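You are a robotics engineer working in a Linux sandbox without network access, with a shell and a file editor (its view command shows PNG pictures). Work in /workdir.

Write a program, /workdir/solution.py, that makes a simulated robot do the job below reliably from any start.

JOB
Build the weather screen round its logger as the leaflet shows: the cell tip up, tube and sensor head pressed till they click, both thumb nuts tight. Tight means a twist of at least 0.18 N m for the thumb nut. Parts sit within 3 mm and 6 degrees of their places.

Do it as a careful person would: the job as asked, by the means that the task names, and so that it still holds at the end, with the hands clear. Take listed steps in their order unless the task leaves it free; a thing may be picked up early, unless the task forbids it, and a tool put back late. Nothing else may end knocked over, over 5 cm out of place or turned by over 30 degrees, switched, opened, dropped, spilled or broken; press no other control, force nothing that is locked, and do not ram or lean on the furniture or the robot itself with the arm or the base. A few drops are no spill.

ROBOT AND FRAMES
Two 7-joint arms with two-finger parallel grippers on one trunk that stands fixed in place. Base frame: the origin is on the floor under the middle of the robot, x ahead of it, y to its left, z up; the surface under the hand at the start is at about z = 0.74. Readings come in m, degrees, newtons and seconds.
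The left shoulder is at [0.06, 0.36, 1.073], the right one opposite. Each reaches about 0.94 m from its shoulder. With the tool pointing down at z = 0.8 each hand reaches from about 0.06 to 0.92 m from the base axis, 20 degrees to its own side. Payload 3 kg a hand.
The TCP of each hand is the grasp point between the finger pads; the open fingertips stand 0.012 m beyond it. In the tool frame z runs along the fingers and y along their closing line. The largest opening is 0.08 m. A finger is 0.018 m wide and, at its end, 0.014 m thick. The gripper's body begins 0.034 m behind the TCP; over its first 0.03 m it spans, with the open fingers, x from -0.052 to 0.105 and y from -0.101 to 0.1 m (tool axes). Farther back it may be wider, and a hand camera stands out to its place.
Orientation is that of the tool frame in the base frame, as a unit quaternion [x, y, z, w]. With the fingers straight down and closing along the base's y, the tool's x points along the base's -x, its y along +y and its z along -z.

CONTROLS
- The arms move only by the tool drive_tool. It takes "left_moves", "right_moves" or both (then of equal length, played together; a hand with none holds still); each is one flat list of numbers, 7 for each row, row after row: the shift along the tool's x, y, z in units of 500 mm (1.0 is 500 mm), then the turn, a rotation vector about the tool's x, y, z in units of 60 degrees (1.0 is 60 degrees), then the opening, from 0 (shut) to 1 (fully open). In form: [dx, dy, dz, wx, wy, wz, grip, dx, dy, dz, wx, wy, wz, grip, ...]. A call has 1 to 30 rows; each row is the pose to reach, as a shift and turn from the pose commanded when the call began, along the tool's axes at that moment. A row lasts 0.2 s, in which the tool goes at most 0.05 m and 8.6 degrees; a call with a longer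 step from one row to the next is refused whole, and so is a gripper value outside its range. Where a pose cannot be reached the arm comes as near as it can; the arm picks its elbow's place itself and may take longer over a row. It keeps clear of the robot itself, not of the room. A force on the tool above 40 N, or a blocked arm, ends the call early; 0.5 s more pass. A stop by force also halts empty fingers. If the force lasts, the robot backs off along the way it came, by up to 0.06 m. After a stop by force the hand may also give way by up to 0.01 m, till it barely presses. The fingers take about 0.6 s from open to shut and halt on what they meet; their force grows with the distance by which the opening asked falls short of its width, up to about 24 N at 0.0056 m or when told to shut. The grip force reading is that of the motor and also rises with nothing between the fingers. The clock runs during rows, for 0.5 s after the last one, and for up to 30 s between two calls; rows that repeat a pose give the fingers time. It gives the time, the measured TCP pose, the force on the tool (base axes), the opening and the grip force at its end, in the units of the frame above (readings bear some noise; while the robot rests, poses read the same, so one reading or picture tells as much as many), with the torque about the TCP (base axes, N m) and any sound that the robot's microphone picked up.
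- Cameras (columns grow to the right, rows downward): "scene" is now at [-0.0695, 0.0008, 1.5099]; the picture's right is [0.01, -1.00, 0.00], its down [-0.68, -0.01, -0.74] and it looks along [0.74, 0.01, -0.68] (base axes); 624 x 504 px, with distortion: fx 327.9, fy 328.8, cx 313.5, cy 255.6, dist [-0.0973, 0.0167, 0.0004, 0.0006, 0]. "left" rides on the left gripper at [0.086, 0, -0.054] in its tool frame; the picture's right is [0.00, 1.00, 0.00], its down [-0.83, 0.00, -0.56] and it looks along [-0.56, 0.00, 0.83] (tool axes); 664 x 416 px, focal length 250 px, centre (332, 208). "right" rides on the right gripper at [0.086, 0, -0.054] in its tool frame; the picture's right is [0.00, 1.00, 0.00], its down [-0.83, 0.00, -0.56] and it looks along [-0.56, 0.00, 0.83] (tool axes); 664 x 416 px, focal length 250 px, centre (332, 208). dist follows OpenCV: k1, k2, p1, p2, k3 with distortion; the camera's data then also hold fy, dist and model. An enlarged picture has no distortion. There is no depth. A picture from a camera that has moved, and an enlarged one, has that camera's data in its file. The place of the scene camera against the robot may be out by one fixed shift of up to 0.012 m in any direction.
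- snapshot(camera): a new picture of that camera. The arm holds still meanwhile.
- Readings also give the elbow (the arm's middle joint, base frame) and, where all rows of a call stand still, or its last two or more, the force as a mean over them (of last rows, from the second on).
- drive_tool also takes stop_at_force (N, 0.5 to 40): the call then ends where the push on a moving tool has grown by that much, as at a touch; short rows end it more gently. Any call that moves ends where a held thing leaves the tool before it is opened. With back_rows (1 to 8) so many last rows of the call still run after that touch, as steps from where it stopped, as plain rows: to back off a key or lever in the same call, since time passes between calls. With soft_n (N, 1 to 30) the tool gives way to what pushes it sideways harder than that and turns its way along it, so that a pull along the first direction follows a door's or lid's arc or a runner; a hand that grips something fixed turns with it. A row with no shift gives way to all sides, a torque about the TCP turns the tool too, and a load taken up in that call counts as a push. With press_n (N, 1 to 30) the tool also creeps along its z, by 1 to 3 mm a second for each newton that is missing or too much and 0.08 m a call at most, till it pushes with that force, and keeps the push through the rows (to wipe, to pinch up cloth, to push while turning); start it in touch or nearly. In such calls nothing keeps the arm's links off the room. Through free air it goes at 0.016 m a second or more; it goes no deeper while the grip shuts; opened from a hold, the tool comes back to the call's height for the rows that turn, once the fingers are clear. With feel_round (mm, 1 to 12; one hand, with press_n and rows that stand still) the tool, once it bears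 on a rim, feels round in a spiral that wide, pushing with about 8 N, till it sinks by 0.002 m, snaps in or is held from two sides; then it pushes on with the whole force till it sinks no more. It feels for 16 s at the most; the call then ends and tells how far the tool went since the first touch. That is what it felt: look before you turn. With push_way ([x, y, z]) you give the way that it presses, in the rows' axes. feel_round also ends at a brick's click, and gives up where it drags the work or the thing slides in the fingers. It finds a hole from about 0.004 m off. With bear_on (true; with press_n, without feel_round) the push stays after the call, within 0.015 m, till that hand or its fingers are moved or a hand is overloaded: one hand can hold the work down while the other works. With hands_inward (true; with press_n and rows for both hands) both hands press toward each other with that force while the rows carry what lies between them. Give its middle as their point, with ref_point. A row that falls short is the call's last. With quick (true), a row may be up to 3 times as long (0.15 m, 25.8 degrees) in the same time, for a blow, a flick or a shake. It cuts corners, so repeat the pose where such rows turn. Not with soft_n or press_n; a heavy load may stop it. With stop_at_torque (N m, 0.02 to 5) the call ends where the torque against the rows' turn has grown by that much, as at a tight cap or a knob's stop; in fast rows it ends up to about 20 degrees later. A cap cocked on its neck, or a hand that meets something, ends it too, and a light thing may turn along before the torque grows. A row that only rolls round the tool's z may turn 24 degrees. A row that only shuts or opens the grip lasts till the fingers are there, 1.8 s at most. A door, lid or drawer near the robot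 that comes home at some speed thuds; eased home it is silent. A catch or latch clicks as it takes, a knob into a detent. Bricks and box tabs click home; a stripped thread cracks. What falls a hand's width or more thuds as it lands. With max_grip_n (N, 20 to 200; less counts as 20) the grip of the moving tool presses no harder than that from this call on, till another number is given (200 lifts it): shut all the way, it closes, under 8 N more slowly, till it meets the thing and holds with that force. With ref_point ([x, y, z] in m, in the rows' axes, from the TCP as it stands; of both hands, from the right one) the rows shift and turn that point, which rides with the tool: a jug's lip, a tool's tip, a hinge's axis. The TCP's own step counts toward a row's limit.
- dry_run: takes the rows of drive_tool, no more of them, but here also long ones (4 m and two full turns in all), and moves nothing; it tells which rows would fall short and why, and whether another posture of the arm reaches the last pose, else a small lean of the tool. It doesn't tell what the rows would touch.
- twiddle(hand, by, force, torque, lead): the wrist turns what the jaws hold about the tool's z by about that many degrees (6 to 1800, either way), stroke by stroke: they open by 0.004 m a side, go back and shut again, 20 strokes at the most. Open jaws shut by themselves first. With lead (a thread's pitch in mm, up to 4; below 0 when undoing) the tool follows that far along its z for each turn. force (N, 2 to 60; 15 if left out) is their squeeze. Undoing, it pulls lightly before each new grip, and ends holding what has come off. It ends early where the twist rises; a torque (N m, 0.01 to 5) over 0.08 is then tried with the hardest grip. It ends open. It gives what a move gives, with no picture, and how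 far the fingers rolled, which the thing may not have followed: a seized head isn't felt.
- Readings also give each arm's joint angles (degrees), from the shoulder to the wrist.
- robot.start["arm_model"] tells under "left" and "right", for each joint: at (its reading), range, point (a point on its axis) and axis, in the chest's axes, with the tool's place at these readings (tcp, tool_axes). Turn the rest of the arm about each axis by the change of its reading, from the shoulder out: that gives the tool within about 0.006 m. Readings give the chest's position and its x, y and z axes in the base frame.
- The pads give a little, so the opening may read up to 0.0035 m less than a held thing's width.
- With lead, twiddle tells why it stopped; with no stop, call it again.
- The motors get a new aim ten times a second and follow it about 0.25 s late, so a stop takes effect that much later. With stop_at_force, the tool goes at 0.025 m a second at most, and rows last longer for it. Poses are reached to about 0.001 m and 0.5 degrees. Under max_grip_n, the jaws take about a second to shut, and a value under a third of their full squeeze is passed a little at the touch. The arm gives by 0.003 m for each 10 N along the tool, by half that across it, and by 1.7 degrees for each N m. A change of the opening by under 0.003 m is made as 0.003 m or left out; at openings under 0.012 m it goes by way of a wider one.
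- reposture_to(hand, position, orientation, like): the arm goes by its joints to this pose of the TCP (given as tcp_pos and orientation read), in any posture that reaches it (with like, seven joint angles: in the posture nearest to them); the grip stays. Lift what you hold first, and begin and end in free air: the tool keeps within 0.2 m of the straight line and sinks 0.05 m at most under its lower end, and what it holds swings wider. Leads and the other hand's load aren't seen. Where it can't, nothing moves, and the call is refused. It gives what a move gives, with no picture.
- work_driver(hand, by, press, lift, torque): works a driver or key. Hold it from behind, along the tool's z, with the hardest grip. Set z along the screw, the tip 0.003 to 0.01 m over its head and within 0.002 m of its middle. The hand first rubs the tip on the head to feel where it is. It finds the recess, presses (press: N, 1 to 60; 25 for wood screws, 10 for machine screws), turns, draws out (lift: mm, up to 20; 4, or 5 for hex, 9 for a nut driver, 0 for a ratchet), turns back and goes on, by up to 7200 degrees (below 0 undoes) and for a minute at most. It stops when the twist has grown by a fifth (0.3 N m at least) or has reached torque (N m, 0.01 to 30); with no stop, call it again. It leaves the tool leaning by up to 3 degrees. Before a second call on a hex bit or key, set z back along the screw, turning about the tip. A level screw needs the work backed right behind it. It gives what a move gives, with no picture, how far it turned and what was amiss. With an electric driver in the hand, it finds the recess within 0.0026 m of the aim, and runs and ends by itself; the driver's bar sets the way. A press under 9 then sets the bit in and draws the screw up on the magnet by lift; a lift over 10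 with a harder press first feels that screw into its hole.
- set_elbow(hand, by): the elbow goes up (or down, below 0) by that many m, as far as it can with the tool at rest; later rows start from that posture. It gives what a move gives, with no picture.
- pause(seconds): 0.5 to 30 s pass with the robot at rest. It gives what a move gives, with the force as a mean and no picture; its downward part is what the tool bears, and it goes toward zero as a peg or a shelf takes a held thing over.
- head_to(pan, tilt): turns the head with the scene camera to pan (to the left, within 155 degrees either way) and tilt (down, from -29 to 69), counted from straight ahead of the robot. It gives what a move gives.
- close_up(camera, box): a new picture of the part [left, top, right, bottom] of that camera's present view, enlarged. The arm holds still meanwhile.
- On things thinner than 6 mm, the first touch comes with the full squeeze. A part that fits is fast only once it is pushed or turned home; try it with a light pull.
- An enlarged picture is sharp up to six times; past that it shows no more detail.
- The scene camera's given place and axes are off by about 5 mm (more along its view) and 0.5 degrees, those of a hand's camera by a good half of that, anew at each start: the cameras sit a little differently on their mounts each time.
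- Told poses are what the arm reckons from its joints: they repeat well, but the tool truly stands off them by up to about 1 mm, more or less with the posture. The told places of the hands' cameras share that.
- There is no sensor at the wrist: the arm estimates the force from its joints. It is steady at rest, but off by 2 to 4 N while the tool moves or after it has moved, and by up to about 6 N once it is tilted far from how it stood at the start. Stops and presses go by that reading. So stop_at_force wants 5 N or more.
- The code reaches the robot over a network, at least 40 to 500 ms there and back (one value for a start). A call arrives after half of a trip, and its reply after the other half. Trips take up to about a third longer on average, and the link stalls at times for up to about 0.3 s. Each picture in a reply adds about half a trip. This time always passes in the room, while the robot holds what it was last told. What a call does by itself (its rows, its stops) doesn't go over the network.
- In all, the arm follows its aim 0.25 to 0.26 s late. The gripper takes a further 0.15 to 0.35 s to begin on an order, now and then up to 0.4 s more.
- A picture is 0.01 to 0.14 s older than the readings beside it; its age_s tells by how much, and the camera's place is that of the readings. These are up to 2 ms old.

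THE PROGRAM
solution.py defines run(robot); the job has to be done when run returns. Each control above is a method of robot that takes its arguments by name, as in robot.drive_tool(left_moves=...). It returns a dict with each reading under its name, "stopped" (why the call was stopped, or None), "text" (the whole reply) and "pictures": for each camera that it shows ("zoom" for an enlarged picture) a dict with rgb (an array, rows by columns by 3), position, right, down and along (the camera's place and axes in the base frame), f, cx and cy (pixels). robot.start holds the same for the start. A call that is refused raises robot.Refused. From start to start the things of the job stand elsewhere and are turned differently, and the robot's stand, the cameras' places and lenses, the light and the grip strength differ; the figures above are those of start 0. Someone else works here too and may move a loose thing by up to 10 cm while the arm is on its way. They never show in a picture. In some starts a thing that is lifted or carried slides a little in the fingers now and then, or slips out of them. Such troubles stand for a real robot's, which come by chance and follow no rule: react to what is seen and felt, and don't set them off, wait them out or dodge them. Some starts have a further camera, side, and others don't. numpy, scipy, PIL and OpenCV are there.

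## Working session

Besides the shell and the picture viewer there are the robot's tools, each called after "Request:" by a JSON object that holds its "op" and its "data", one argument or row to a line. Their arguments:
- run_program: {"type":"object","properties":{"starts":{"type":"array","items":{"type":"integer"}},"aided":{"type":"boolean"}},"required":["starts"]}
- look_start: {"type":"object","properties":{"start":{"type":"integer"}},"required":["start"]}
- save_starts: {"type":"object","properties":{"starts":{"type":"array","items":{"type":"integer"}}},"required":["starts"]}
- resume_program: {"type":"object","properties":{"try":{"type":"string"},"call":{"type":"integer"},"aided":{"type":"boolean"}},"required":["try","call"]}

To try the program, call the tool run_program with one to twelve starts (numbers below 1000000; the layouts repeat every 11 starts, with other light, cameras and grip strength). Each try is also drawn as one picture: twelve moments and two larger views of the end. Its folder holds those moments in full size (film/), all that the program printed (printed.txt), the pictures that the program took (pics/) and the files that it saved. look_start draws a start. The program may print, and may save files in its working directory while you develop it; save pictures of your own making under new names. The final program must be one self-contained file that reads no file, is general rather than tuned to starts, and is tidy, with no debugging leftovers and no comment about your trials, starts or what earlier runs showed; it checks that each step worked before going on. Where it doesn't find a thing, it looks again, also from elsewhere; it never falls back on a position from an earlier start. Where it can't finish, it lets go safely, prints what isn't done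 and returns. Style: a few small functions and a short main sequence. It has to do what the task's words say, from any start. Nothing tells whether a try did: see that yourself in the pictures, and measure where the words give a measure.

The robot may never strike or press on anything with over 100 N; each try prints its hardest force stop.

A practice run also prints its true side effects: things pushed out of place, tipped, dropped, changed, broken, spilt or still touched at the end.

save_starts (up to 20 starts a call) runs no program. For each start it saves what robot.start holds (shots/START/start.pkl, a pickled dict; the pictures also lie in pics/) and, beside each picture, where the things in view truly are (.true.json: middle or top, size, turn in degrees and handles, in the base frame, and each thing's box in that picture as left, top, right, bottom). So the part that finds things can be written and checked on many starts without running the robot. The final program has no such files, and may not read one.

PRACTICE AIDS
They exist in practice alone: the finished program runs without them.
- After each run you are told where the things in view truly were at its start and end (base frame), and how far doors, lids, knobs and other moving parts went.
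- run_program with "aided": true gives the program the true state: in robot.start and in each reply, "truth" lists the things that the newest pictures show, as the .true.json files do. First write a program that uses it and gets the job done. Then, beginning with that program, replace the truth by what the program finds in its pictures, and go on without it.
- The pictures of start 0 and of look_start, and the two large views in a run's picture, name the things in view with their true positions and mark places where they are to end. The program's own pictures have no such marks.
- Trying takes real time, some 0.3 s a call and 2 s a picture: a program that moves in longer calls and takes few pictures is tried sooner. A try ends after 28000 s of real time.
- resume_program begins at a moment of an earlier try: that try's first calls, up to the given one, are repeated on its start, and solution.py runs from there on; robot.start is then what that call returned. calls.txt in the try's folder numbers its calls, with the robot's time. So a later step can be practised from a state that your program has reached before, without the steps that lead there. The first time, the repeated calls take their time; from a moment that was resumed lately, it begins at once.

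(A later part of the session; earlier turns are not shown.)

```bash
cd /workdir && cat dev/c_hands.py
```

```text
# ---------------------------------------------------------------- the hands

FULL_OPENING = 80 * MM


def pointing(yaw, pitch):
    """The tool straight down, then pitched forward about its closing line and turned about the upright."""
    return turn(Z, yaw) * turn(Y, -pitch) * turn(Y, 180)


def hand_boxes(width):
    """Fingers, palm and camera as boxes (low corner, high corner) in the tool's axes."""
    y = width / 2 / MM
    finger = np.array([[(-6, y, 4), (6, y + 15, 12)], [(-9.5, y, -12), (9.5, y + 15, 8.5)],
                       [(-11, y + 6, -19), (11, y + 19, -12)], [(-12, y + 10, -36), (12, y + 29, -19)]])
    body = [[(-52, -102, -160), (35, 102, -35)], [(35, -25, -90), (105, 25, -35)]]
    return np.sort(np.concatenate([finger, finger * [1, -1, 1], body]), axis=1) * MM


def clearance(pos, rot, width, things, ground):
    """How near the hand at that pose comes to the things, or twice as near as it comes to the ground."""
    share = np.array(list(itertools.product(np.linspace(0, 1, 4), np.linspace(0, 1, 9), [0.5, 1])))
    points = pos + rot.apply(np.concatenate([low + share * (high - low) for low, high in hand_boxes(width)]))
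    gap = 2 * (points[:, 2].min() - ground)
    for thing in things:
        for solid, at in thing.pieces if span(thing.pos, pos) < 0.2 else ():
            x, y, z = (thing.local(points) - at).T[..., None]
            beside, beyond = np.hypot(x, y) - solid.rz[:, 0], np.maximum(z - solid.rz[:, 1], -z)
            gap = min(gap, np.maximum(beside, beyond).min())
    return gap


class Hand:
    """One arm with its gripper and camera. held is the part in its fingers, in the tool's axes."""

    def __init__(self, robot, side):
        self.robot, self.side, self.sign = robot, side, 1 if side == 'left' else -1
        self.shoulder = np.array([0.06, 0.36 * self.sign, 1.073])
        self.mount, self.white, self.held, self.clicked = np.zeros(6), np.zeros(3), None, False
        self.read(robot.start)
        self.opening, self.aim = self.width, self.pos
        self.lens = robot.start['pictures'][side]
        self.eye = self.rot.inv().apply(self.lens['position'] - self.pos)
        self.gaze = self.rot.inv() * View(self.lens).told

    def read(self, reply):
        self.pos = np.array(reply[self.side + '_tcp_pos'])
        self.rot = Rot.from_quat(reply[self.side + '_orientation'])
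        self.width, self.joints = reply[self.side + '_grip_width'], reply[self.side + '_joint angles']
        self.clicked |= any(line.startswith('heard') and ('snap' in line or 'click' in line)
                            for line in reply['text'].splitlines())
        return reply

    @property
    def part(self):
        return self.held.at(self.pos + self.rot.apply(self.held.pos), self.rot * self.held.rot)

    @part.setter
    def part(self, thing):
        self.held = thing.at(self.rot.inv().apply(thing.pos - self.pos), self.rot.inv() * thing.rot)

    def spare_reach(self, pos, rot):
        """How much farther the arm could stretch at that pose."""
        wrist = pos - 0.207 * rot.apply(Z) - self.shoulder
        along = wrist @ rot.apply(Z)
        return 0.718 - np.hypot(along, np.sqrt(wrist @ wrist - along ** 2) - 0.088)

    def drive(self, pos=None, rot=None, step=45 * MM, rest=1, **options):
        """One straight move, with some rows of rest at its end. The arm stops a little off the place that it
        is sent to, its aim, from which the next move counts."""
        pos = self.aim if pos is None else pos
        shift = self.rot.inv().apply(pos - self.aim)
        spin = 0 * Z if rot is None else (self.rot.inv() * rot).as_rotvec() / DEG
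        count = int(np.clip(np.ceil(max(np.linalg.norm(shift) / step, np.linalg.norm(spin) / 8)), 1, 30 - rest))
        shares = np.minimum(np.arange(1, count + rest + 1) / count, 1)
        rows = [[*shift * s / 0.5, *spin * s / 60, min(self.opening / FULL_OPENING, 1)] for s in shares]
        reply = self.read(self.robot.drive_tool(**{self.side + '_moves': np.ravel(rows).tolist()}, **options))
        self.aim = (pos + self.pos) / 2 if np.linalg.norm(pos - self.pos) < 1.3 * MM else self.pos
        if self.held and self.width / MM < GRIPS[self.held.kind].width / 2:
            kind, self.held = self.held.kind, None
            raise Setback(f'the {kind} slipped out of the fingers')
        return reply

    def move(self, pos, rot=None, within=2 * MM):
        """Goes through free air till the tool is that near the pose."""
        rot = self.rot if rot is None else rot
        for _ in range(4):
            if np.linalg.norm(pos - self.pos) + 0.03 * (rot * self.rot.inv()).magnitude() < within:
                return
            stopped = self.drive(pos, rot, rest=2)['stopped']
        if np.linalg.norm(pos - self.pos) > within + 3 * MM:
            raise Setback(f'the {self.side} hand did not get where it was sent ({stopped})')

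    def travel(self, pos, rot, height, opening):
        """Up to the height, across while empty fingers take that opening, and down to the pose."""
        far = span(pos, self.pos) > 15 * MM or (rot * self.rot.inv()).magnitude() > 8 * DEG
        if far:
            self.move(self.pos + max(height - self.pos[2], 0) * Z, within=10 * MM)
        self.opening = 0 if self.held else opening
        if far:
            self.move(pos + max(height - pos[2], 0) * Z, rot, within=6 * MM)
        self.move(pos, rot)

    @property
    def wound(self):
        """Whether the shoulder has wound itself up, its first joint against its third."""
        return abs(self.joints[2]) > 45

    def unwind(self):
        like = [self.joints[0] + self.joints[2], self.joints[1], 0, *self.joints[3:]]
        self.read(self.robot.reposture_to(hand=self.side, position=self.pos.tolist(),
                                          orientation=self.rot.as_quat().tolist(), like=like))
        self.aim = self.pos

    def grip(self, opening):
        self.opening = opening
        self.held = None if opening else self.held
        self.drive(rest=0)

    def lower(self, by, step, force=10):
        """Goes straight down till it meets that force; gives how far it came."""
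        start = self.pos[2]
        self.drive(self.aim - by * Z, step=step, stop_at_force=force)
        return start - self.pos[2]

    def press(self, force, **options):
        self.drive(rest=12, press_n=force, push_way=self.rot.inv().apply(-Z).tolist(), **options)

    def viewpoint(self, point, distance, yaw, pitch, raised=0):
        """The pose from which the camera sees the point, that many degrees from its axis toward the fingers."""
        rot = pointing(yaw, pitch)
        ray = (rot * self.gaze * turn(X, -raised)).apply(Z)
        return point - distance * ray - rot.apply(self.eye), rot

    def picture(self, point, field):
        """An enlarged picture that shows about field metres round the point, from top to bottom."""
        q = (self.rot * self.gaze).inv().apply(point - self.pos - self.rot.apply(self.eye)) - self.mount[:3]
        size = np.array(self.lens['rgb'].shape[1::-1])
        half = size / 2 * np.clip(field * self.lens['f'] / q[2] / size[1], 1 / 6, 0.98)
        middle = np.clip(q[:2] / q[2] * self.lens['f'] + [self.lens['cx'], self.lens['cy']], half, size - half)
        box = np.rint(np.r_[middle - half, middle + half]).astype(int).tolist()
        return self.robot.close_up(camera=self.side, box=box)['pictures']['zoom']
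```

```bash
cd /workdir && cat dev/d_job.py; cat dev/x_debug.py; cat dev/ed.py; cat dev/brief.py
```

```text
# ---------------------------------------------------------------- the job

# Spots of the table that a hand looks at, y toward its own side, in the order in which it tries them.
SPOTS = [(0.66, 0.3), (0.87, 0.3), (0.76, 0.0), (0.6, 0.05), (0.9, 0.1), (0.58, 0.45), (0.86, 0.5)]
# Views of the base for calibration: distance, yaw toward the other side, pitch.
ROUND_THE_BASE = [(0.38, 46, 22), (0.23, 70, 5), (0.23, 60, 35), (0.23, -20, 35), (0.25, -20, 5)]


class Job:
    """The two hands, the base with all that is on it, and the loose parts that have been seen."""

    def __init__(self, robot):
        self.robot, self.hands = robot, [Hand(robot, 'right'), Hand(robot, 'left')]
        self.base, self.loose = Thing('base', [0.76, 0, TABLE]), []

    @property
    def table(self):
        return self.base.pos[2]

    def other(self, hand):
        return self.hands[hand is self.hands[0]]

    def look(self, hand, point, field):
        hands = [(h.pos, h.rot, hand_boxes(h.width)) for h in self.hands]
        return View(hand.picture(point, field), hand.mount, hands, hand.white)

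    def travel(self, hand, pos, rot, opening=FULL_OPENING):
        hanging = max(25, GRIPS[hand.held.kind].height if hand.held else 0) * MM
        hand.travel(pos, rot, self.table + self.base.top + hanging + 20 * MM, opening)

    def park(self, hand):
        self.travel(hand, np.array([0.55, 0.35 * hand.sign, self.table + 0.28]), pointing(0, 0))

    def watch(self, hand, beside=0):
        """Brings the hand to where it sees the top of the rods, across the other hand's heading."""
        yaw = -hand.sign * np.clip(46 - hand.sign * beside, 46, 80)
        self.travel(hand, *hand.viewpoint(self.base.world(ROD_TOP * Z), 0.4, yaw, 22, 9))
        if hand.wound:
            hand.unwind()

    def view_of(self, hand, spot):
        point = np.array([spot[0], spot[1] * hand.sign, self.table])
        yaw = heading(point - hand.shoulder)
        self.travel(hand, *hand.viewpoint(point, 0.37, yaw, -10 if span(point, hand.shoulder) < 0.83 else 0))
        return self.look(hand, point, 0.3)

    def find_base(self):
        for spot, hand in itertools.product(sorted(SPOTS, key=lambda s: span(s, self.base.pos)), self.hands):
            self.park(self.other(hand))
            view = self.view_of(hand, spot)
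            fits = [standing(view, self.base.at(place, LEVEL), slack=5) for place in blobs(view, 'base', self.table)]
            base, quality = best(fits)
            if quality > 0.45:
                self.base = base
                return
        raise Setback('the base was not found')

    def calibrate(self, hand):
        self.park(self.other(hand))
        middle, views = self.base.world(0.07 * Z), []
        for distance, yaw, pitch in ROUND_THE_BASE:
            self.travel(hand, *hand.viewpoint(middle, distance, -hand.sign * yaw, pitch))
            views.append(self.look(hand, middle, 0.19))
        hand.mount, self.base, quality = calibrate(views, self.base)
        if quality < 0.5:
            raise Setback(f'the {hand.side} camera could not be calibrated')
        white = np.median([circle(view, view.log, self.base, 30 * MM, DISC_TOP) for view in views], (0, 1))
        hand.white = hand.white + white - white[1]

    def survey(self, hand, spot, missed=None):
        """Looks at a spot of the table and brings the list of loose parts there up to date.
        A kind that is missed is also looked for lying down."""
        view = self.view_of(hand, spot)
        self.loose = [t for t in self.loose if not view.shows(t.middle + t.solid.radius * round_z(4)).all()]
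        found = [fit for kind in GRIPS for fit in parts_in(view, kind, self.table, [self.base])]
        if missed and SOLIDS[missed].radius < 0.02:
            found += fallen_in(view, missed, self.table, [self.base])
        for thing, _ in sorted(found, key=lambda fit: -fit[1]):
            if all(span(thing.middle, t.middle) > 0.7 * (thing.solid.radius + t.solid.radius) for t in self.loose + [self.base]):
                self.loose.append(thing)

    # ------------------------------------------------------------ taking a part

    def strain(self, hand, pos, rot, width, things, ample):
        """How awkward that pose is for the hand; infinite where it cannot be had."""
        reach = min(hand.spare_reach(pos + up * Z, rot) for up in (0, 0.06))
        room = clearance(pos, rot, width * MM, things, self.table) if reach > 2 * MM else 0
        askew = heading(-rot.apply(X))
        if room < 2 * MM or abs(askew) > 95:
            return np.inf
        return 3 * max(0, 1 - reach / 0.02) ** 2 + 5 * max(0, 1 - room / ample) ** 2 + (askew / 50) ** 2

    def ways_on(self, hand, part, step, things):
        """Ways to take a standing part and put it on, as (cost, orientation at the part, at the base)."""
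        grip, yaws = GRIPS[part.kind], np.arange(-80, 81, 8)
        leave = self.seat(step, step.leave).grip_point
        for pitch in range(10, 41, 5):
            here = [pointing(yaw, pitch) for yaw in yaws]
            there = [pointing(half_turn(yaw + self.base.yaw - part.yaw), pitch) for yaw in yaws] if part.wide else here
            first = [self.strain(hand, part.grip_point, rot, grip.width + grip.take, things, 16 * MM) for rot in here]
            second = [self.strain(hand, leave, rot, grip.width + grip.leave, [self.base], 6 * MM) for rot in there]
            for i in range(len(yaws)):
                j = i if part.wide else np.argmin(second)
                yield first[i] + second[j] + ((pitch - 15) / 20) ** 2, here[i], there[j]

    def ways_up(self, hand, part, things):
        """Ways to take a fallen part, best those from which the hand can pitch it farthest toward upright."""
        grip, yaws = GRIPS[part.kind], [heading(part.axis)] if part.axis[2] > -0.9 else range(0, 360, 30)
        for yaw, (back, last), pitch in itertools.product(yaws, [(0, 25), (180, -42)], range(-42, 23, 8)):
            rot = pointing(yaw + back, pitch)
            cost = self.strain(hand, part.grip_point, rot, grip.width + grip.take, things, 8 * MM)
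            yield cost - 30 * np.sin(abs(last - pitch) * DEG), rot, None

    def plan(self, part, step):
        """The hand for this part and how it is turned at the part and at the base, or None."""
        things = [t for t in self.loose if t is not part] + [self.base]
        for hand in sorted(self.hands, key=lambda h: span(h.shoulder, part.pos)):
            ways = self.ways_on(hand, part, step, things) if part.upright else self.ways_up(hand, part, things)
            cost, here, there = min(ways, key=lambda way: way[0])
            if cost < np.inf:
                return hand, here, there

    def choose(self, step, doubted):
        """A part for this step that can be taken, if possible one that stands; looks round if none is known."""
        for spot, hand in [(None, None)] + list(itertools.product(SPOTS, self.hands)):
            if spot:
                self.watch(self.other(hand))
                self.survey(hand, spot, step.kind)
            for part in sorted(self.loose, key=lambda t: (not t.upright, span(t.pos, self.base.pos))):
                plan = part.kind == step.kind and all(span(part.middle, p) > 8 * MM for p in doubted) and self.plan(part, step)
                if plan:
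                    return part, *plan
        raise Setback(f'no {step.kind} was found within reach')

    def field(self, thing):
        return max(thing.solid.height + 45 * MM, 2.2 * thing.solid.radius)

    def approach(self, step):
        """Brings a hand to just over a part, and looks again till that stays where it was seen."""
        grip, doubted = GRIPS[step.kind], []
        for _ in range(8):
            part, hand, here, there = self.choose(step, doubted)
            self.watch(self.other(hand), heading(-there.apply(X)) if part.upright else 0)
            if hand.wound:
                self.watch(hand)
            self.travel(hand, np.r_[part.grip_point[:2], part.levels[1] + 24 * MM], here, (grip.width + grip.take) * MM)
            self.loose.remove(part)
            seen, quality = resting(self.look(hand, part.middle, self.field(part)), part, self.loose + [self.base])
            turned = abs(half_turn(seen.yaw - part.yaw)) > 4 if part.wide else seen.axis @ part.axis < 0.99
            if quality < 0.5:
                doubted.append(part.middle)
                self.survey(hand, part.pos[:2] * [1, hand.sign], step.kind)
            elif turned or span(seen.pivot, part.pivot) > 7 * MM:
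                self.loose.append(seen)
            else:
                return seen, hand, there
        raise Setback(f'the {step.kind} did not stay where it was seen')

    def take(self, hand, part):
        grip, point = GRIPS[part.kind], part.grip_point
        hand.move(np.r_[point[:2], hand.pos[2] - 4 * MM], within=1.1 * MM)
        way = hand.pos[2] - point[2]
        if hand.lower(way if part.upright else way + 4 * MM, 3 * MM) < way - 3 * MM:
            raise Setback(f'the fingers met something on the way down to the {part.kind}')
        hand.grip(0)
        if abs(hand.width / MM - grip.width) > 3:
            hand.grip((grip.width + grip.take) * MM)
            raise Setback(f'the fingers did not close on the {part.kind}')
        hand.part, self.source = part, (hand.pos, hand.rot)
        hand.drive(hand.pos + 0.03 * Z, step=8 * MM, rest=0)

    def set_down(self, hand, pos, rot):
        self.travel(hand, pos + 15 * MM * Z, rot)
        hand.lower(22 * MM, 1.5 * MM)
        self.let_go(hand)

    def stand_up(self, hand):
        """Turns the held part as near to upright as the hand can, and lets it settle on the bare table."""
        grip, ways = GRIPS[hand.held.kind], []
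        places = sorted(bare_places(self.view_of(hand, (0.64, 0.15)), self.table), key=lambda p: span(p, hand.shoulder))
        for place, yaw, pitch in itertools.product(places[:30:3], range(-90, 91, 30), range(-70, 56, 5)):
            rot = pointing(yaw, pitch)
            part = hand.held.at(rot.apply(hand.held.pos), rot * hand.held.rot)
            pos = place + max(-part.levels[0], FINGERTIPS) * Z
            cost = self.strain(hand, pos, rot, grip.width + grip.leave, self.loose + [self.base], 8 * MM)
            ways.append((cost + 100 * (1 - part.axis[2]), pos, rot))
        cost, pos, rot = min(ways, key=lambda way: way[0], default=(np.inf, None, None))
        if cost == np.inf:
            raise Setback('there is no room on the table')
        self.set_down(hand, pos, rot)
        self.survey(hand, pos[:2] * [1, hand.sign], part.kind)

    def fetch(self, step):
        """Takes a part for this step, after standing it up if need be; gives the hand and its way at the base."""
        for _ in range(5):
            part, hand, there = self.approach(step)
            self.take(hand, part)
            if part.upright:
                return hand, there
            self.stand_up(hand)
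        raise Setback(f'the {step.kind} would not stand')

    # ------------------------------------------------------------ putting it on

    def seat(self, step, height):
        return Thing(step.kind, self.base.world(np.array([step.x, 0, height]) * MM), self.base.rot)

    def holding_at(self, hand, goal, rot):
        """The pose of the tool, near that orientation, in which the held part is at the goal."""
        part = rot * hand.held.rot
        rot = Rot.from_rotvec(np.cross(part.apply(Z), goal.axis)) * rot
        if goal.wide:
            rot = turn(Z, half_turn(goal.yaw - heading((rot * hand.held.rot).apply(X)))) * rot
        return goal.pos - rot.apply(hand.held.pos), rot

    def anchor(self, views, places, part):
        """Corrects the views by the base, and finely by its posts at these places; two also give its turn."""
        posts = self.base.posts(*places)
        if max([align(view, self.base, [part]) for view in views]) < 0.35:
            raise Setback('the base is not where it was')
        for view in views:
            align(view, posts, [self.base, part])
        if len(places) > 1:
            self.base.rot = refine(views, posts, [1, 1, 0.2, 0, 0, 1], [self.base, part])[0].rot

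    def sight(self, hand, step):
        """Measures the part in the fingers, and then with both cameras where it is against what it goes onto."""
        part = hand.part
        views = [self.look(h, part.world(0.2 * part.solid.height * Z), self.field(part)) for h in (hand, self.other(hand))]
        part, quality = in_fingers(views[0], part, hand.rot, [self.base])
        if quality < 0.5:
            raise Setback(f'the {part.kind} does not sit right in the fingers')
        offset = part.pos - views[0].eye
        self.anchor(views, RODS if part.wide else [step.x], part)
        hand.part = triangulate(views, part.at(views[0].eye + offset, part.rot), [self.base])

    def line_up(self, hand, step, rot):
        """Brings the held part to just over the place where it goes on."""
        height = self.base.top / MM + 12
        self.travel(hand, *self.holding_at(hand, self.seat(step, height), rot))
        for _ in range(5):
            self.sight(hand, step)
            pos, rot = self.holding_at(hand, self.seat(step, height), hand.rot)
            if np.linalg.norm(pos - hand.pos) < 2.5 * MM and (rot * hand.rot.inv()).magnitude() < 3 * DEG:
                return hand.move(*self.holding_at(hand, self.seat(step, step.mouth + 4), rot), within=1.1 * MM)
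            hand.move(pos, rot, within=1.2 * MM)
        raise Setback(f'the {step.kind} could not be lined up')

    def short_of(self, hand, height):
        return hand.part.pos[2] - self.table - height * MM

    def sink(self, hand, height, pace, within, feel):
        """Lowers the held part to that height, in mm; where it meets something, it may feel round for the way."""
        if self.short_of(hand, height) > 0:
            hand.lower(self.short_of(hand, height), pace * MM, force=11)
        if feel and self.short_of(hand, height) > within * MM:
            hand.press(10, feel_round=3)
        return self.short_of(hand, height) < within * MM

    def insert(self, hand, step, rot):
        """Puts the held part onto its rod or into its socket; after a miss it lifts it and looks again."""
        for attempt in range(4):
            self.line_up(hand, step, rot)
            if self.sink(hand, step.mouth - 5, 1.5, 1.5, attempt) and self.sink(hand, step.leave, 3, 6, attempt):
                return
            hand.move(hand.pos + (15 * MM - self.short_of(hand, step.mouth)) * Z)
        raise Setback(f'the {step.kind} did not go on')

    def let_go(self, hand):
        grip = GRIPS[hand.held.kind]
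        above = hand.pos + 0.04 * Z
        hand.grip((grip.width + grip.leave) * MM)
        hand.move(above, within=5 * MM)

    def height_of(self, step):
        """How high over its home the part of this step is seen; infinite where it is not seen."""
        part = self.seat(step, step.home)
        for hand in sorted(self.hands, key=lambda h: -span(h.pos, part.pos)):
            view = self.look(hand, part.world(part.solid.height / 2 * Z), self.field(part))
            align(view, self.base, [part])
            seen, quality = refine([view], part, [0.5, 0.5, 4, 1, 1, 1], [self.base])
            if quality > 0.4:
                return seen.pos[2] - part.pos[2]
        return np.inf

    def is_home(self, step):
        return abs(self.height_of(step)) < 2 * MM

    def push_home(self, hand, step):
        """Presses on the part's top with shut fingers."""
        hand.grip(0)
        hand.move(self.seat(step, step.home).world((SOLIDS[step.kind].height + 25 * MM) * Z), within=1.1 * MM)
        hand.lower(15 * MM, 1.5 * MM)
        hand.press(30)
        hand.move(hand.pos + 0.04 * Z)

    def fit(self, step):
        hand, rot = self.fetch(step)
        hand.clicked = step.kind not in CLICKING
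        self.insert(hand, step, rot)
        if not hand.clicked:
            hand.press(28)
        self.let_go(hand)
        if not hand.clicked:
            self.push_home(hand, step)
        if not hand.clicked:
            raise Setback(f'the {step.kind} did not click')

    def locate(self):
        """Measures the base anew with both cameras, in case it has been pushed or moved."""
        for hand in self.hands:
            self.watch(hand)
        base = self.base
        for field, limit, step in (0.2, 16, 1), (0.4, 120, 4), (0.2, 6, 1):
            views = [self.look(hand, base.world(0.08 * Z), field) for hand in self.hands]
            base = search(views, base, steps_over(x=(limit, step), y=(limit, step)), step)
            base, _ = refine(views, base, [3, 3, 0, 0, 0, 0])
            if step == 1 and min([align(view, base) for view in views]) > 0.35:
                rods = search(views, base.posts(*RODS), steps_over(rz=(30, 1)), 1, [base])
                self.base = base.at(base.pos, refine(views, rods, [1, 1, 0.2, 0, 0, 2], [base])[0].rot)
                return
        raise Setback('the base is not where it was')

    def tighten(self, step):
        nut = self.seat(step, (step.home + step.mouth) / 2)
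        self.base.pieces = [(solid, at) for solid, at in self.base.pieces if solid is not nut.solid or at[0] * step.x < 0]
        hand = min(self.hands, key=lambda h: span(h.shoulder, nut.pos))
        self.watch(self.other(hand))
        rot = pointing(heading(nut.pos - hand.shoulder), 0)
        self.travel(hand, nut.world(63 * MM * Z), rot, 40 * MM)
        nut = search([self.look(hand, nut.pivot, self.field(nut))], nut, steps_over(z=(4, 1)), 1, [self.base])
        for _ in range(9):
            nut, _ = refine([self.look(hand, nut.pivot, self.field(nut))], nut, [3, 3, 2, 0, 0, 0], [self.base])
            hand.move(nut.world(38 * MM * Z), rot, within=1.1 * MM)
            reply = hand.read(self.robot.twiddle(hand=hand.side, by=480, lead=1.0, torque=0.26, force=15))
            hand.opening, hand.aim = hand.width, hand.pos
            if 'torque' in (reply['stopped'] or ''):
                hand.move(hand.pos + 0.04 * Z)
                self.locate()
                return
            nut.pos[2] -= 1.3 * MM
        raise Setback('the nut did not get tight')

    # ------------------------------------------------------------ when a step goes wrong

    def stand_clear(self):
        """Takes both hands away from the work, the farther one first; what one holds is put back."""
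        for hand in sorted(self.hands, key=lambda h: -span(h.pos, self.base.pos)):
            with contextlib.suppress(Setback, self.robot.Refused):
                if hand.held:
                    self.set_down(hand, *self.source)
            with contextlib.suppress(Setback, self.robot.Refused):
                self.park(hand)

    def recover(self):
        self.stand_clear()
        self.locate()
        for hand in self.hands:
            for spot in SPOTS[:2]:
                self.survey(hand, spot)
            self.watch(hand)

    def persist(self, action, step):
        """Does a step and sees that its part is home; after a setback, looks round and tries again."""
        for attempt in range(4):
            try:
                if attempt:
                    self.recover()
                if not attempt or step in TIGHT_NUTS or not self.is_home(step):
                    action(step)
                    if not self.is_home(step):
                        raise Setback(f'the {step.kind} is not home')
                return self.base.pieces.append((SOLIDS[step.kind], np.array([step.x, 0, step.home]) * MM))
            except (Setback, self.robot.Refused) as setback:
                last = setback
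        raise last

    def get_ready(self):
        for attempt in range(3):
            try:
                self.find_base()
                for hand in self.hands:
                    self.calibrate(hand)
                    for spot in SPOTS[:2]:
                        self.survey(hand, spot)
                return
            except (Setback, self.robot.Refused) as setback:
                last = setback
        raise last


def run(robot):
    job = Job(robot)
    to_do = [(job.fit, step) for step in LEAFLET] + [(job.tighten, step) for step in TIGHT_NUTS]
    try:
        job.get_ready()
        while to_do:
            job.persist(*to_do[0])
            del to_do[0]
        print('The weather screen is built.')
    except (Setback, robot.Refused) as setback:
        print(f'Stopped, since {setback}. Not done:', ', '.join(f'{action.__name__} {step.kind}' for action, step in to_do))
    job.stand_clear()


# ======== dev-only logging
import pickle as _pk, time as _tm, traceback as _tb, sys as _sys, os as _os
_LOG = []; _VIEWS = []; _FITS = []; _T = [0.0]
np.set_printoptions(precision=1, suppress=True, linewidth=200)
def _say(*a):
    _LOG.append(f'{_T[0]:6.1f} ' + ' '.join(str(x) for x in a))
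def _desc(t):
    return f'{t.kind} {t.pos * 1000} tilt {t.axis[:2] / DEG} yaw {t.yaw:.1f}'
def _wrap(owner, name, after=None, before=None):
    f = owner[name] if isinstance(owner, dict) else getattr(owner, name)
    def g(*a, **k):
        if before: before(*a, **k)
        r = f(*a, **k)
        if after: after(r, *a, **k)
        return r
    owner.__setitem__(name, g) if isinstance(owner, dict) else setattr(owner, name, g)
_N = [0]
def _read(r, hand, reply):
    _T[0] = reply['t']
    extra = [l[:150] for l in reply['text'].split('\n') if l.startswith(('heard', 'stopped', 'fingers rolled', 'felt'))]
    if reply['stopped'] or extra: _say('   #%d' % _N[0], hand.side, hand.pos * 1000, 'w %.1f' % (hand.width * 1000), 'F', reply[hand.side + '_ft_force'], extra or reply['stopped'][:150])
_wrap(Hand, 'read', _read)
def _look(v, job, hand, point, field):
    v.no = len(_VIEWS); pic = dict(v.picture); pic['rgb'] = cv2.imencode('.jpg', pic['rgb'], [cv2.IMWRITE_JPEG_QUALITY, 96, cv2.IMWRITE_JPEG_SAMPLING_FACTOR, cv2.IMWRITE_JPEG_SAMPLING_FACTOR_444])[1]
    _VIEWS.append(dict(side=hand.side, picture=pic, mount=hand.mount.copy(), hands=v.hands, white=hand.white, call=_N[0]))
_wrap(Job, 'look', _look)
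def _pack(t):
    names = {id(s): n for n, s in SOLIDS.items()}
    return (t.kind, t.pos.copy(), t.rot.as_quat(), [(names.get(id(s), 'rod'), at) for s, at in t.pieces])
def _refine(r, views, thing, slack, others=(), axes=None):
    f = _sys._getframe(2); names = []
    while f: names.append(f.f_code.co_name); f = f.f_back
    if 'parts_in' in names or 'toppled' in names or 'calibrate' in names: return
    why = [n for n in names if n not in ('g', 'run', '<listcomp>')][0]
    _FITS.append(dict(why=why, views=[(v.no, v.eye.copy(), v.axes.copy()) for v in views], thing=_pack(r[0]), start=_pack(thing), others=[_pack(o) for o in others], q=r[1]))
    _say(f'  fit{len(_FITS) - 1} v{[v.no for v in views]} {why} q={r[1]:.2f}', _desc(r[0]))
_wrap(globals(), 'refine', _refine)
def _toppled(r, view, thing, others):
    _FITS.append(dict(why='toppled', views=[(view.no, view.eye.copy(), view.axes.copy())], thing=_pack(r[0]), start=_pack(thing), others=[_pack(o) for o in others], q=r[1]))
    _say(f'  fit{len(_FITS) - 1} v[{view.no}] lying q={r[1]:.2f}', _desc(r[0]), r[0].axis)
_wrap(globals(), 'toppled', _toppled)
_wrap(Job, 'set_down', before=lambda job, hand, pos, rot: _say('  set_down', pos * 1000, _yp(rot), 'axis', (rot * hand.held.rot).apply(Z) * 100))
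_wrap(Job, 'calibrate', lambda r, job, hand: _say('calibrated', hand.side, hand.mount * 1000, _desc(job.base), hand.white * 100))
_wrap(Job, 'survey', lambda r, job, hand, spot, *a: _say('survey', f'v{len(_VIEWS) - 1}', hand.side, spot, ' '.join(f'{t.kind}{"" if t.upright else "_"}({t.pos[0]*1000:.0f},{t.pos[1]*1000:.0f},{t.pos[2]*1000:.0f})' for t in job.loose)))
def _yp(rot): return '(%.0f,%.0f)' % (heading(-rot.apply(X)), np.arcsin(-rot.apply(X)[2]) / DEG)
_wrap(Job, 'plan', lambda r, job, part, step: _say(' plan', _desc(part), r and (r[0].side, _yp(r[1]), r[2] is not None and _yp(r[2]))))
def _state(job, step):
    _say('STEP', (LEAFLET + TIGHT_NUTS).index(step), step, 'call', _N[0], 'q3', [round(h.joints[2]) for h in job.hands])
    _STATES[_N[0]] = dict(step=(LEAFLET + TIGHT_NUTS).index(step), base=_pack(job.base), loose=[_pack(t) for t in job.loose], hands=[(h.mount, h.white, h.eye, h.gaze, h.opening) for h in job.hands])
_STATES = {}
_wrap(Job, 'fit', before=_state)
_wrap(Job, 'tighten', before=_state)
_B = [None]
_wrap(Job, 'sight', lambda r, job, hand, step: _say('  sight: shift', (hand.part.pos - _B[0].pos) * 1000, 'in base', job.base.local(hand.part.pos) * 1000, 'dyaw %.1f' % half_turn(hand.part.yaw - job.base.yaw), 'w %.1f' % (hand.width * 1000)), lambda job, hand, step: _B.__setitem__(0, hand.part))
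_wrap(Hand, 'lower', lambda r, hand, by, *a, **k: _say(f'  lower {by * 1000:.1f} -> {r * 1000:.1f}'))
_wrap(Hand, 'press', lambda r, hand, force, **k: _say('  press', force, k, (hand.pos - _B[0]) * 1000), lambda hand, *a, **k: _B.__setitem__(0, hand.pos))
_wrap(Job, 'height_of', lambda r, *a: _say('  height', round(r * 1000, 1)))
_wrap(Hand, 'unwind', lambda r, hand: _say('  unwound', hand.side, np.array(hand.joints)), lambda hand: _say('  wound', hand.side, np.array(hand.joints)))
_M = []
def _drive(r, hand, pos=None, rot=None, **k):
    if pos is not None and 'stop_at_force' not in k and 'press_n' not in k:
        _M.append((_N[0], (hand.pos - pos) * 1000, 0 * Z if rot is None else (hand.rot * rot.inv()).as_rotvec() / DEG))
_wrap(Hand, 'drive', _drive)
_wrap(Hand, 'move', lambda r, hand, *a, **k: len(_M) > 2 and _say('  slowmove', hand.side, hand.pos * 1000, [f'#{n} {p} {w}' for n, p, w in _M]), lambda *a, **k: _M.clear())
Setback.__init__ = lambda self, *a: _say('SETBACK', *a, 'call', _N[0])
class _Counting:
    def __init__(self, robot): self._r = robot
    def __getattr__(self, name):
        f = getattr(self._r, name)
        if name in ('start', 'Refused'): return f
        def g(**k):
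            _N[0] += 1
            return f(**k)
        return g
_run = run
def run(robot):
    t0 = _tm.process_time()
    try:
        _run(_Counting(robot))
    except Exception:
        _say(_tb.format_exc()); print(_tb.format_exc()[-500:])
    finally:
        open('log.txt', 'w').write('\n'.join(_LOG))
        _pk.dump(dict(views=_VIEWS, fits=_FITS, states=_STATES), open('log.pkl', 'wb'))
        print('cpu %.0f' % (_tm.process_time() - t0), [l[7:] for l in _LOG if 'SETBACK' in l][:12])
def sub(path, old, new, count=1):
    s = open(path).read(); assert old in s, (path, old[:60]); open(path, 'w').write(s.replace(old, new, count))
def between(path, a, b, new):
    s = open(path).read(); i = s.index(a); j = s.index(b, i) if b else len(s); open(path, 'w').write(s[:i] + new + s[j:])
A, B, C, D, XD = (f'/workdir/dev/{n}.py' for n in ('a_parts', 'b_seeing', 'c_hands', 'd_job', 'x_debug'))
import sys, re, glob
for d in sorted(sum((glob.glob(f'/workdir/runs/{a}*') for a in sys.argv[1:]), [])):
    print('==', d.split('/')[-1]); text = open(d + '/log.txt').read()
    out = []
    for k, chunk in enumerate(re.split(r'(?m)^(?=.*STEP )', text)):
        L = chunk.split('\n')
        if k == 0:
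            out += [l for l in L if 'SETBACK' in l or 'Error' in l]; continue
        head = re.search(r"STEP (\d+) Step\(kind='(\w+)'.*call (\d+)", L[0])
        ev = []
        for l in L[1:]:
            m = re.search(r'sight: shift \[(.*?)\] in base \[(.*?)\] dyaw (\S+) w (\S+)', l)
            if m:
                s = [float(x) for x in m.group(1).split()]
                ev.append('s' + ('(%.0f,%.0f,%.0f)' % tuple(s) if max(map(abs, s)) > 2.4 else '') + ('y' + m.group(3) if head.group(2) in ('ring', 'roof') and abs(float(m.group(3))) > 1.5 else ''))
            m = re.search(r'(fit\d+) .* (sight|standing|lying|tighten) q=(\S+) (\w+)', l)
            if m and float(m.group(3)) < 0.5 and (m.group(2), m.group(4)) != ('sight', 'base') and m.group(2) != 'sight': ev.append(f'{m.group(1)}:{m.group(2)[:3]}q{m.group(3)}')
            m = re.search(r'lower (\S+) -> (\S+)', l)
            if m and float(m.group(1)) - float(m.group(2)) > 1.6: ev.append(f'L{m.group(1)}>{m.group(2)}')
            m = re.search(r'height (\S+)$', l)
            if m and (m.group(1) == 'inf' or abs(float(m.group(1))) > 0.8): ev.append('h' + m.group(1))
            m = re.search(r'press 10 .*\[(.*)\]', l)
            if m: ev.append('feel(%s)' % ','.join(m.group(1).split()))
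            if ' plan ' in l: ev.append('p' if 'None' not in l else 'pNone')
            if 'slowmove' in l: ev.append('slow')
            if 'survey' in l: ev.append('survey')
            if 'heard' in l: ev.append(re.search(r'heard: (\w+)', l).group(1))
            if 'SETBACK' in l or 'Error' in l: ev.append('\n     ' + l[7:])
            m = re.search(r'rolled: (\S+?)\'', l)
            if m: ev.append('%.0f' % float(m.group(1)) + ('T' if 'torque' in l else ''))
        if ev not in (['p', 's'], ['p', 's', 's']): out.append(f'{head.group(1)} {head.group(2)} #{head.group(3)}: ' + ' '.join(ev))
    print(' | '.join(out))
```

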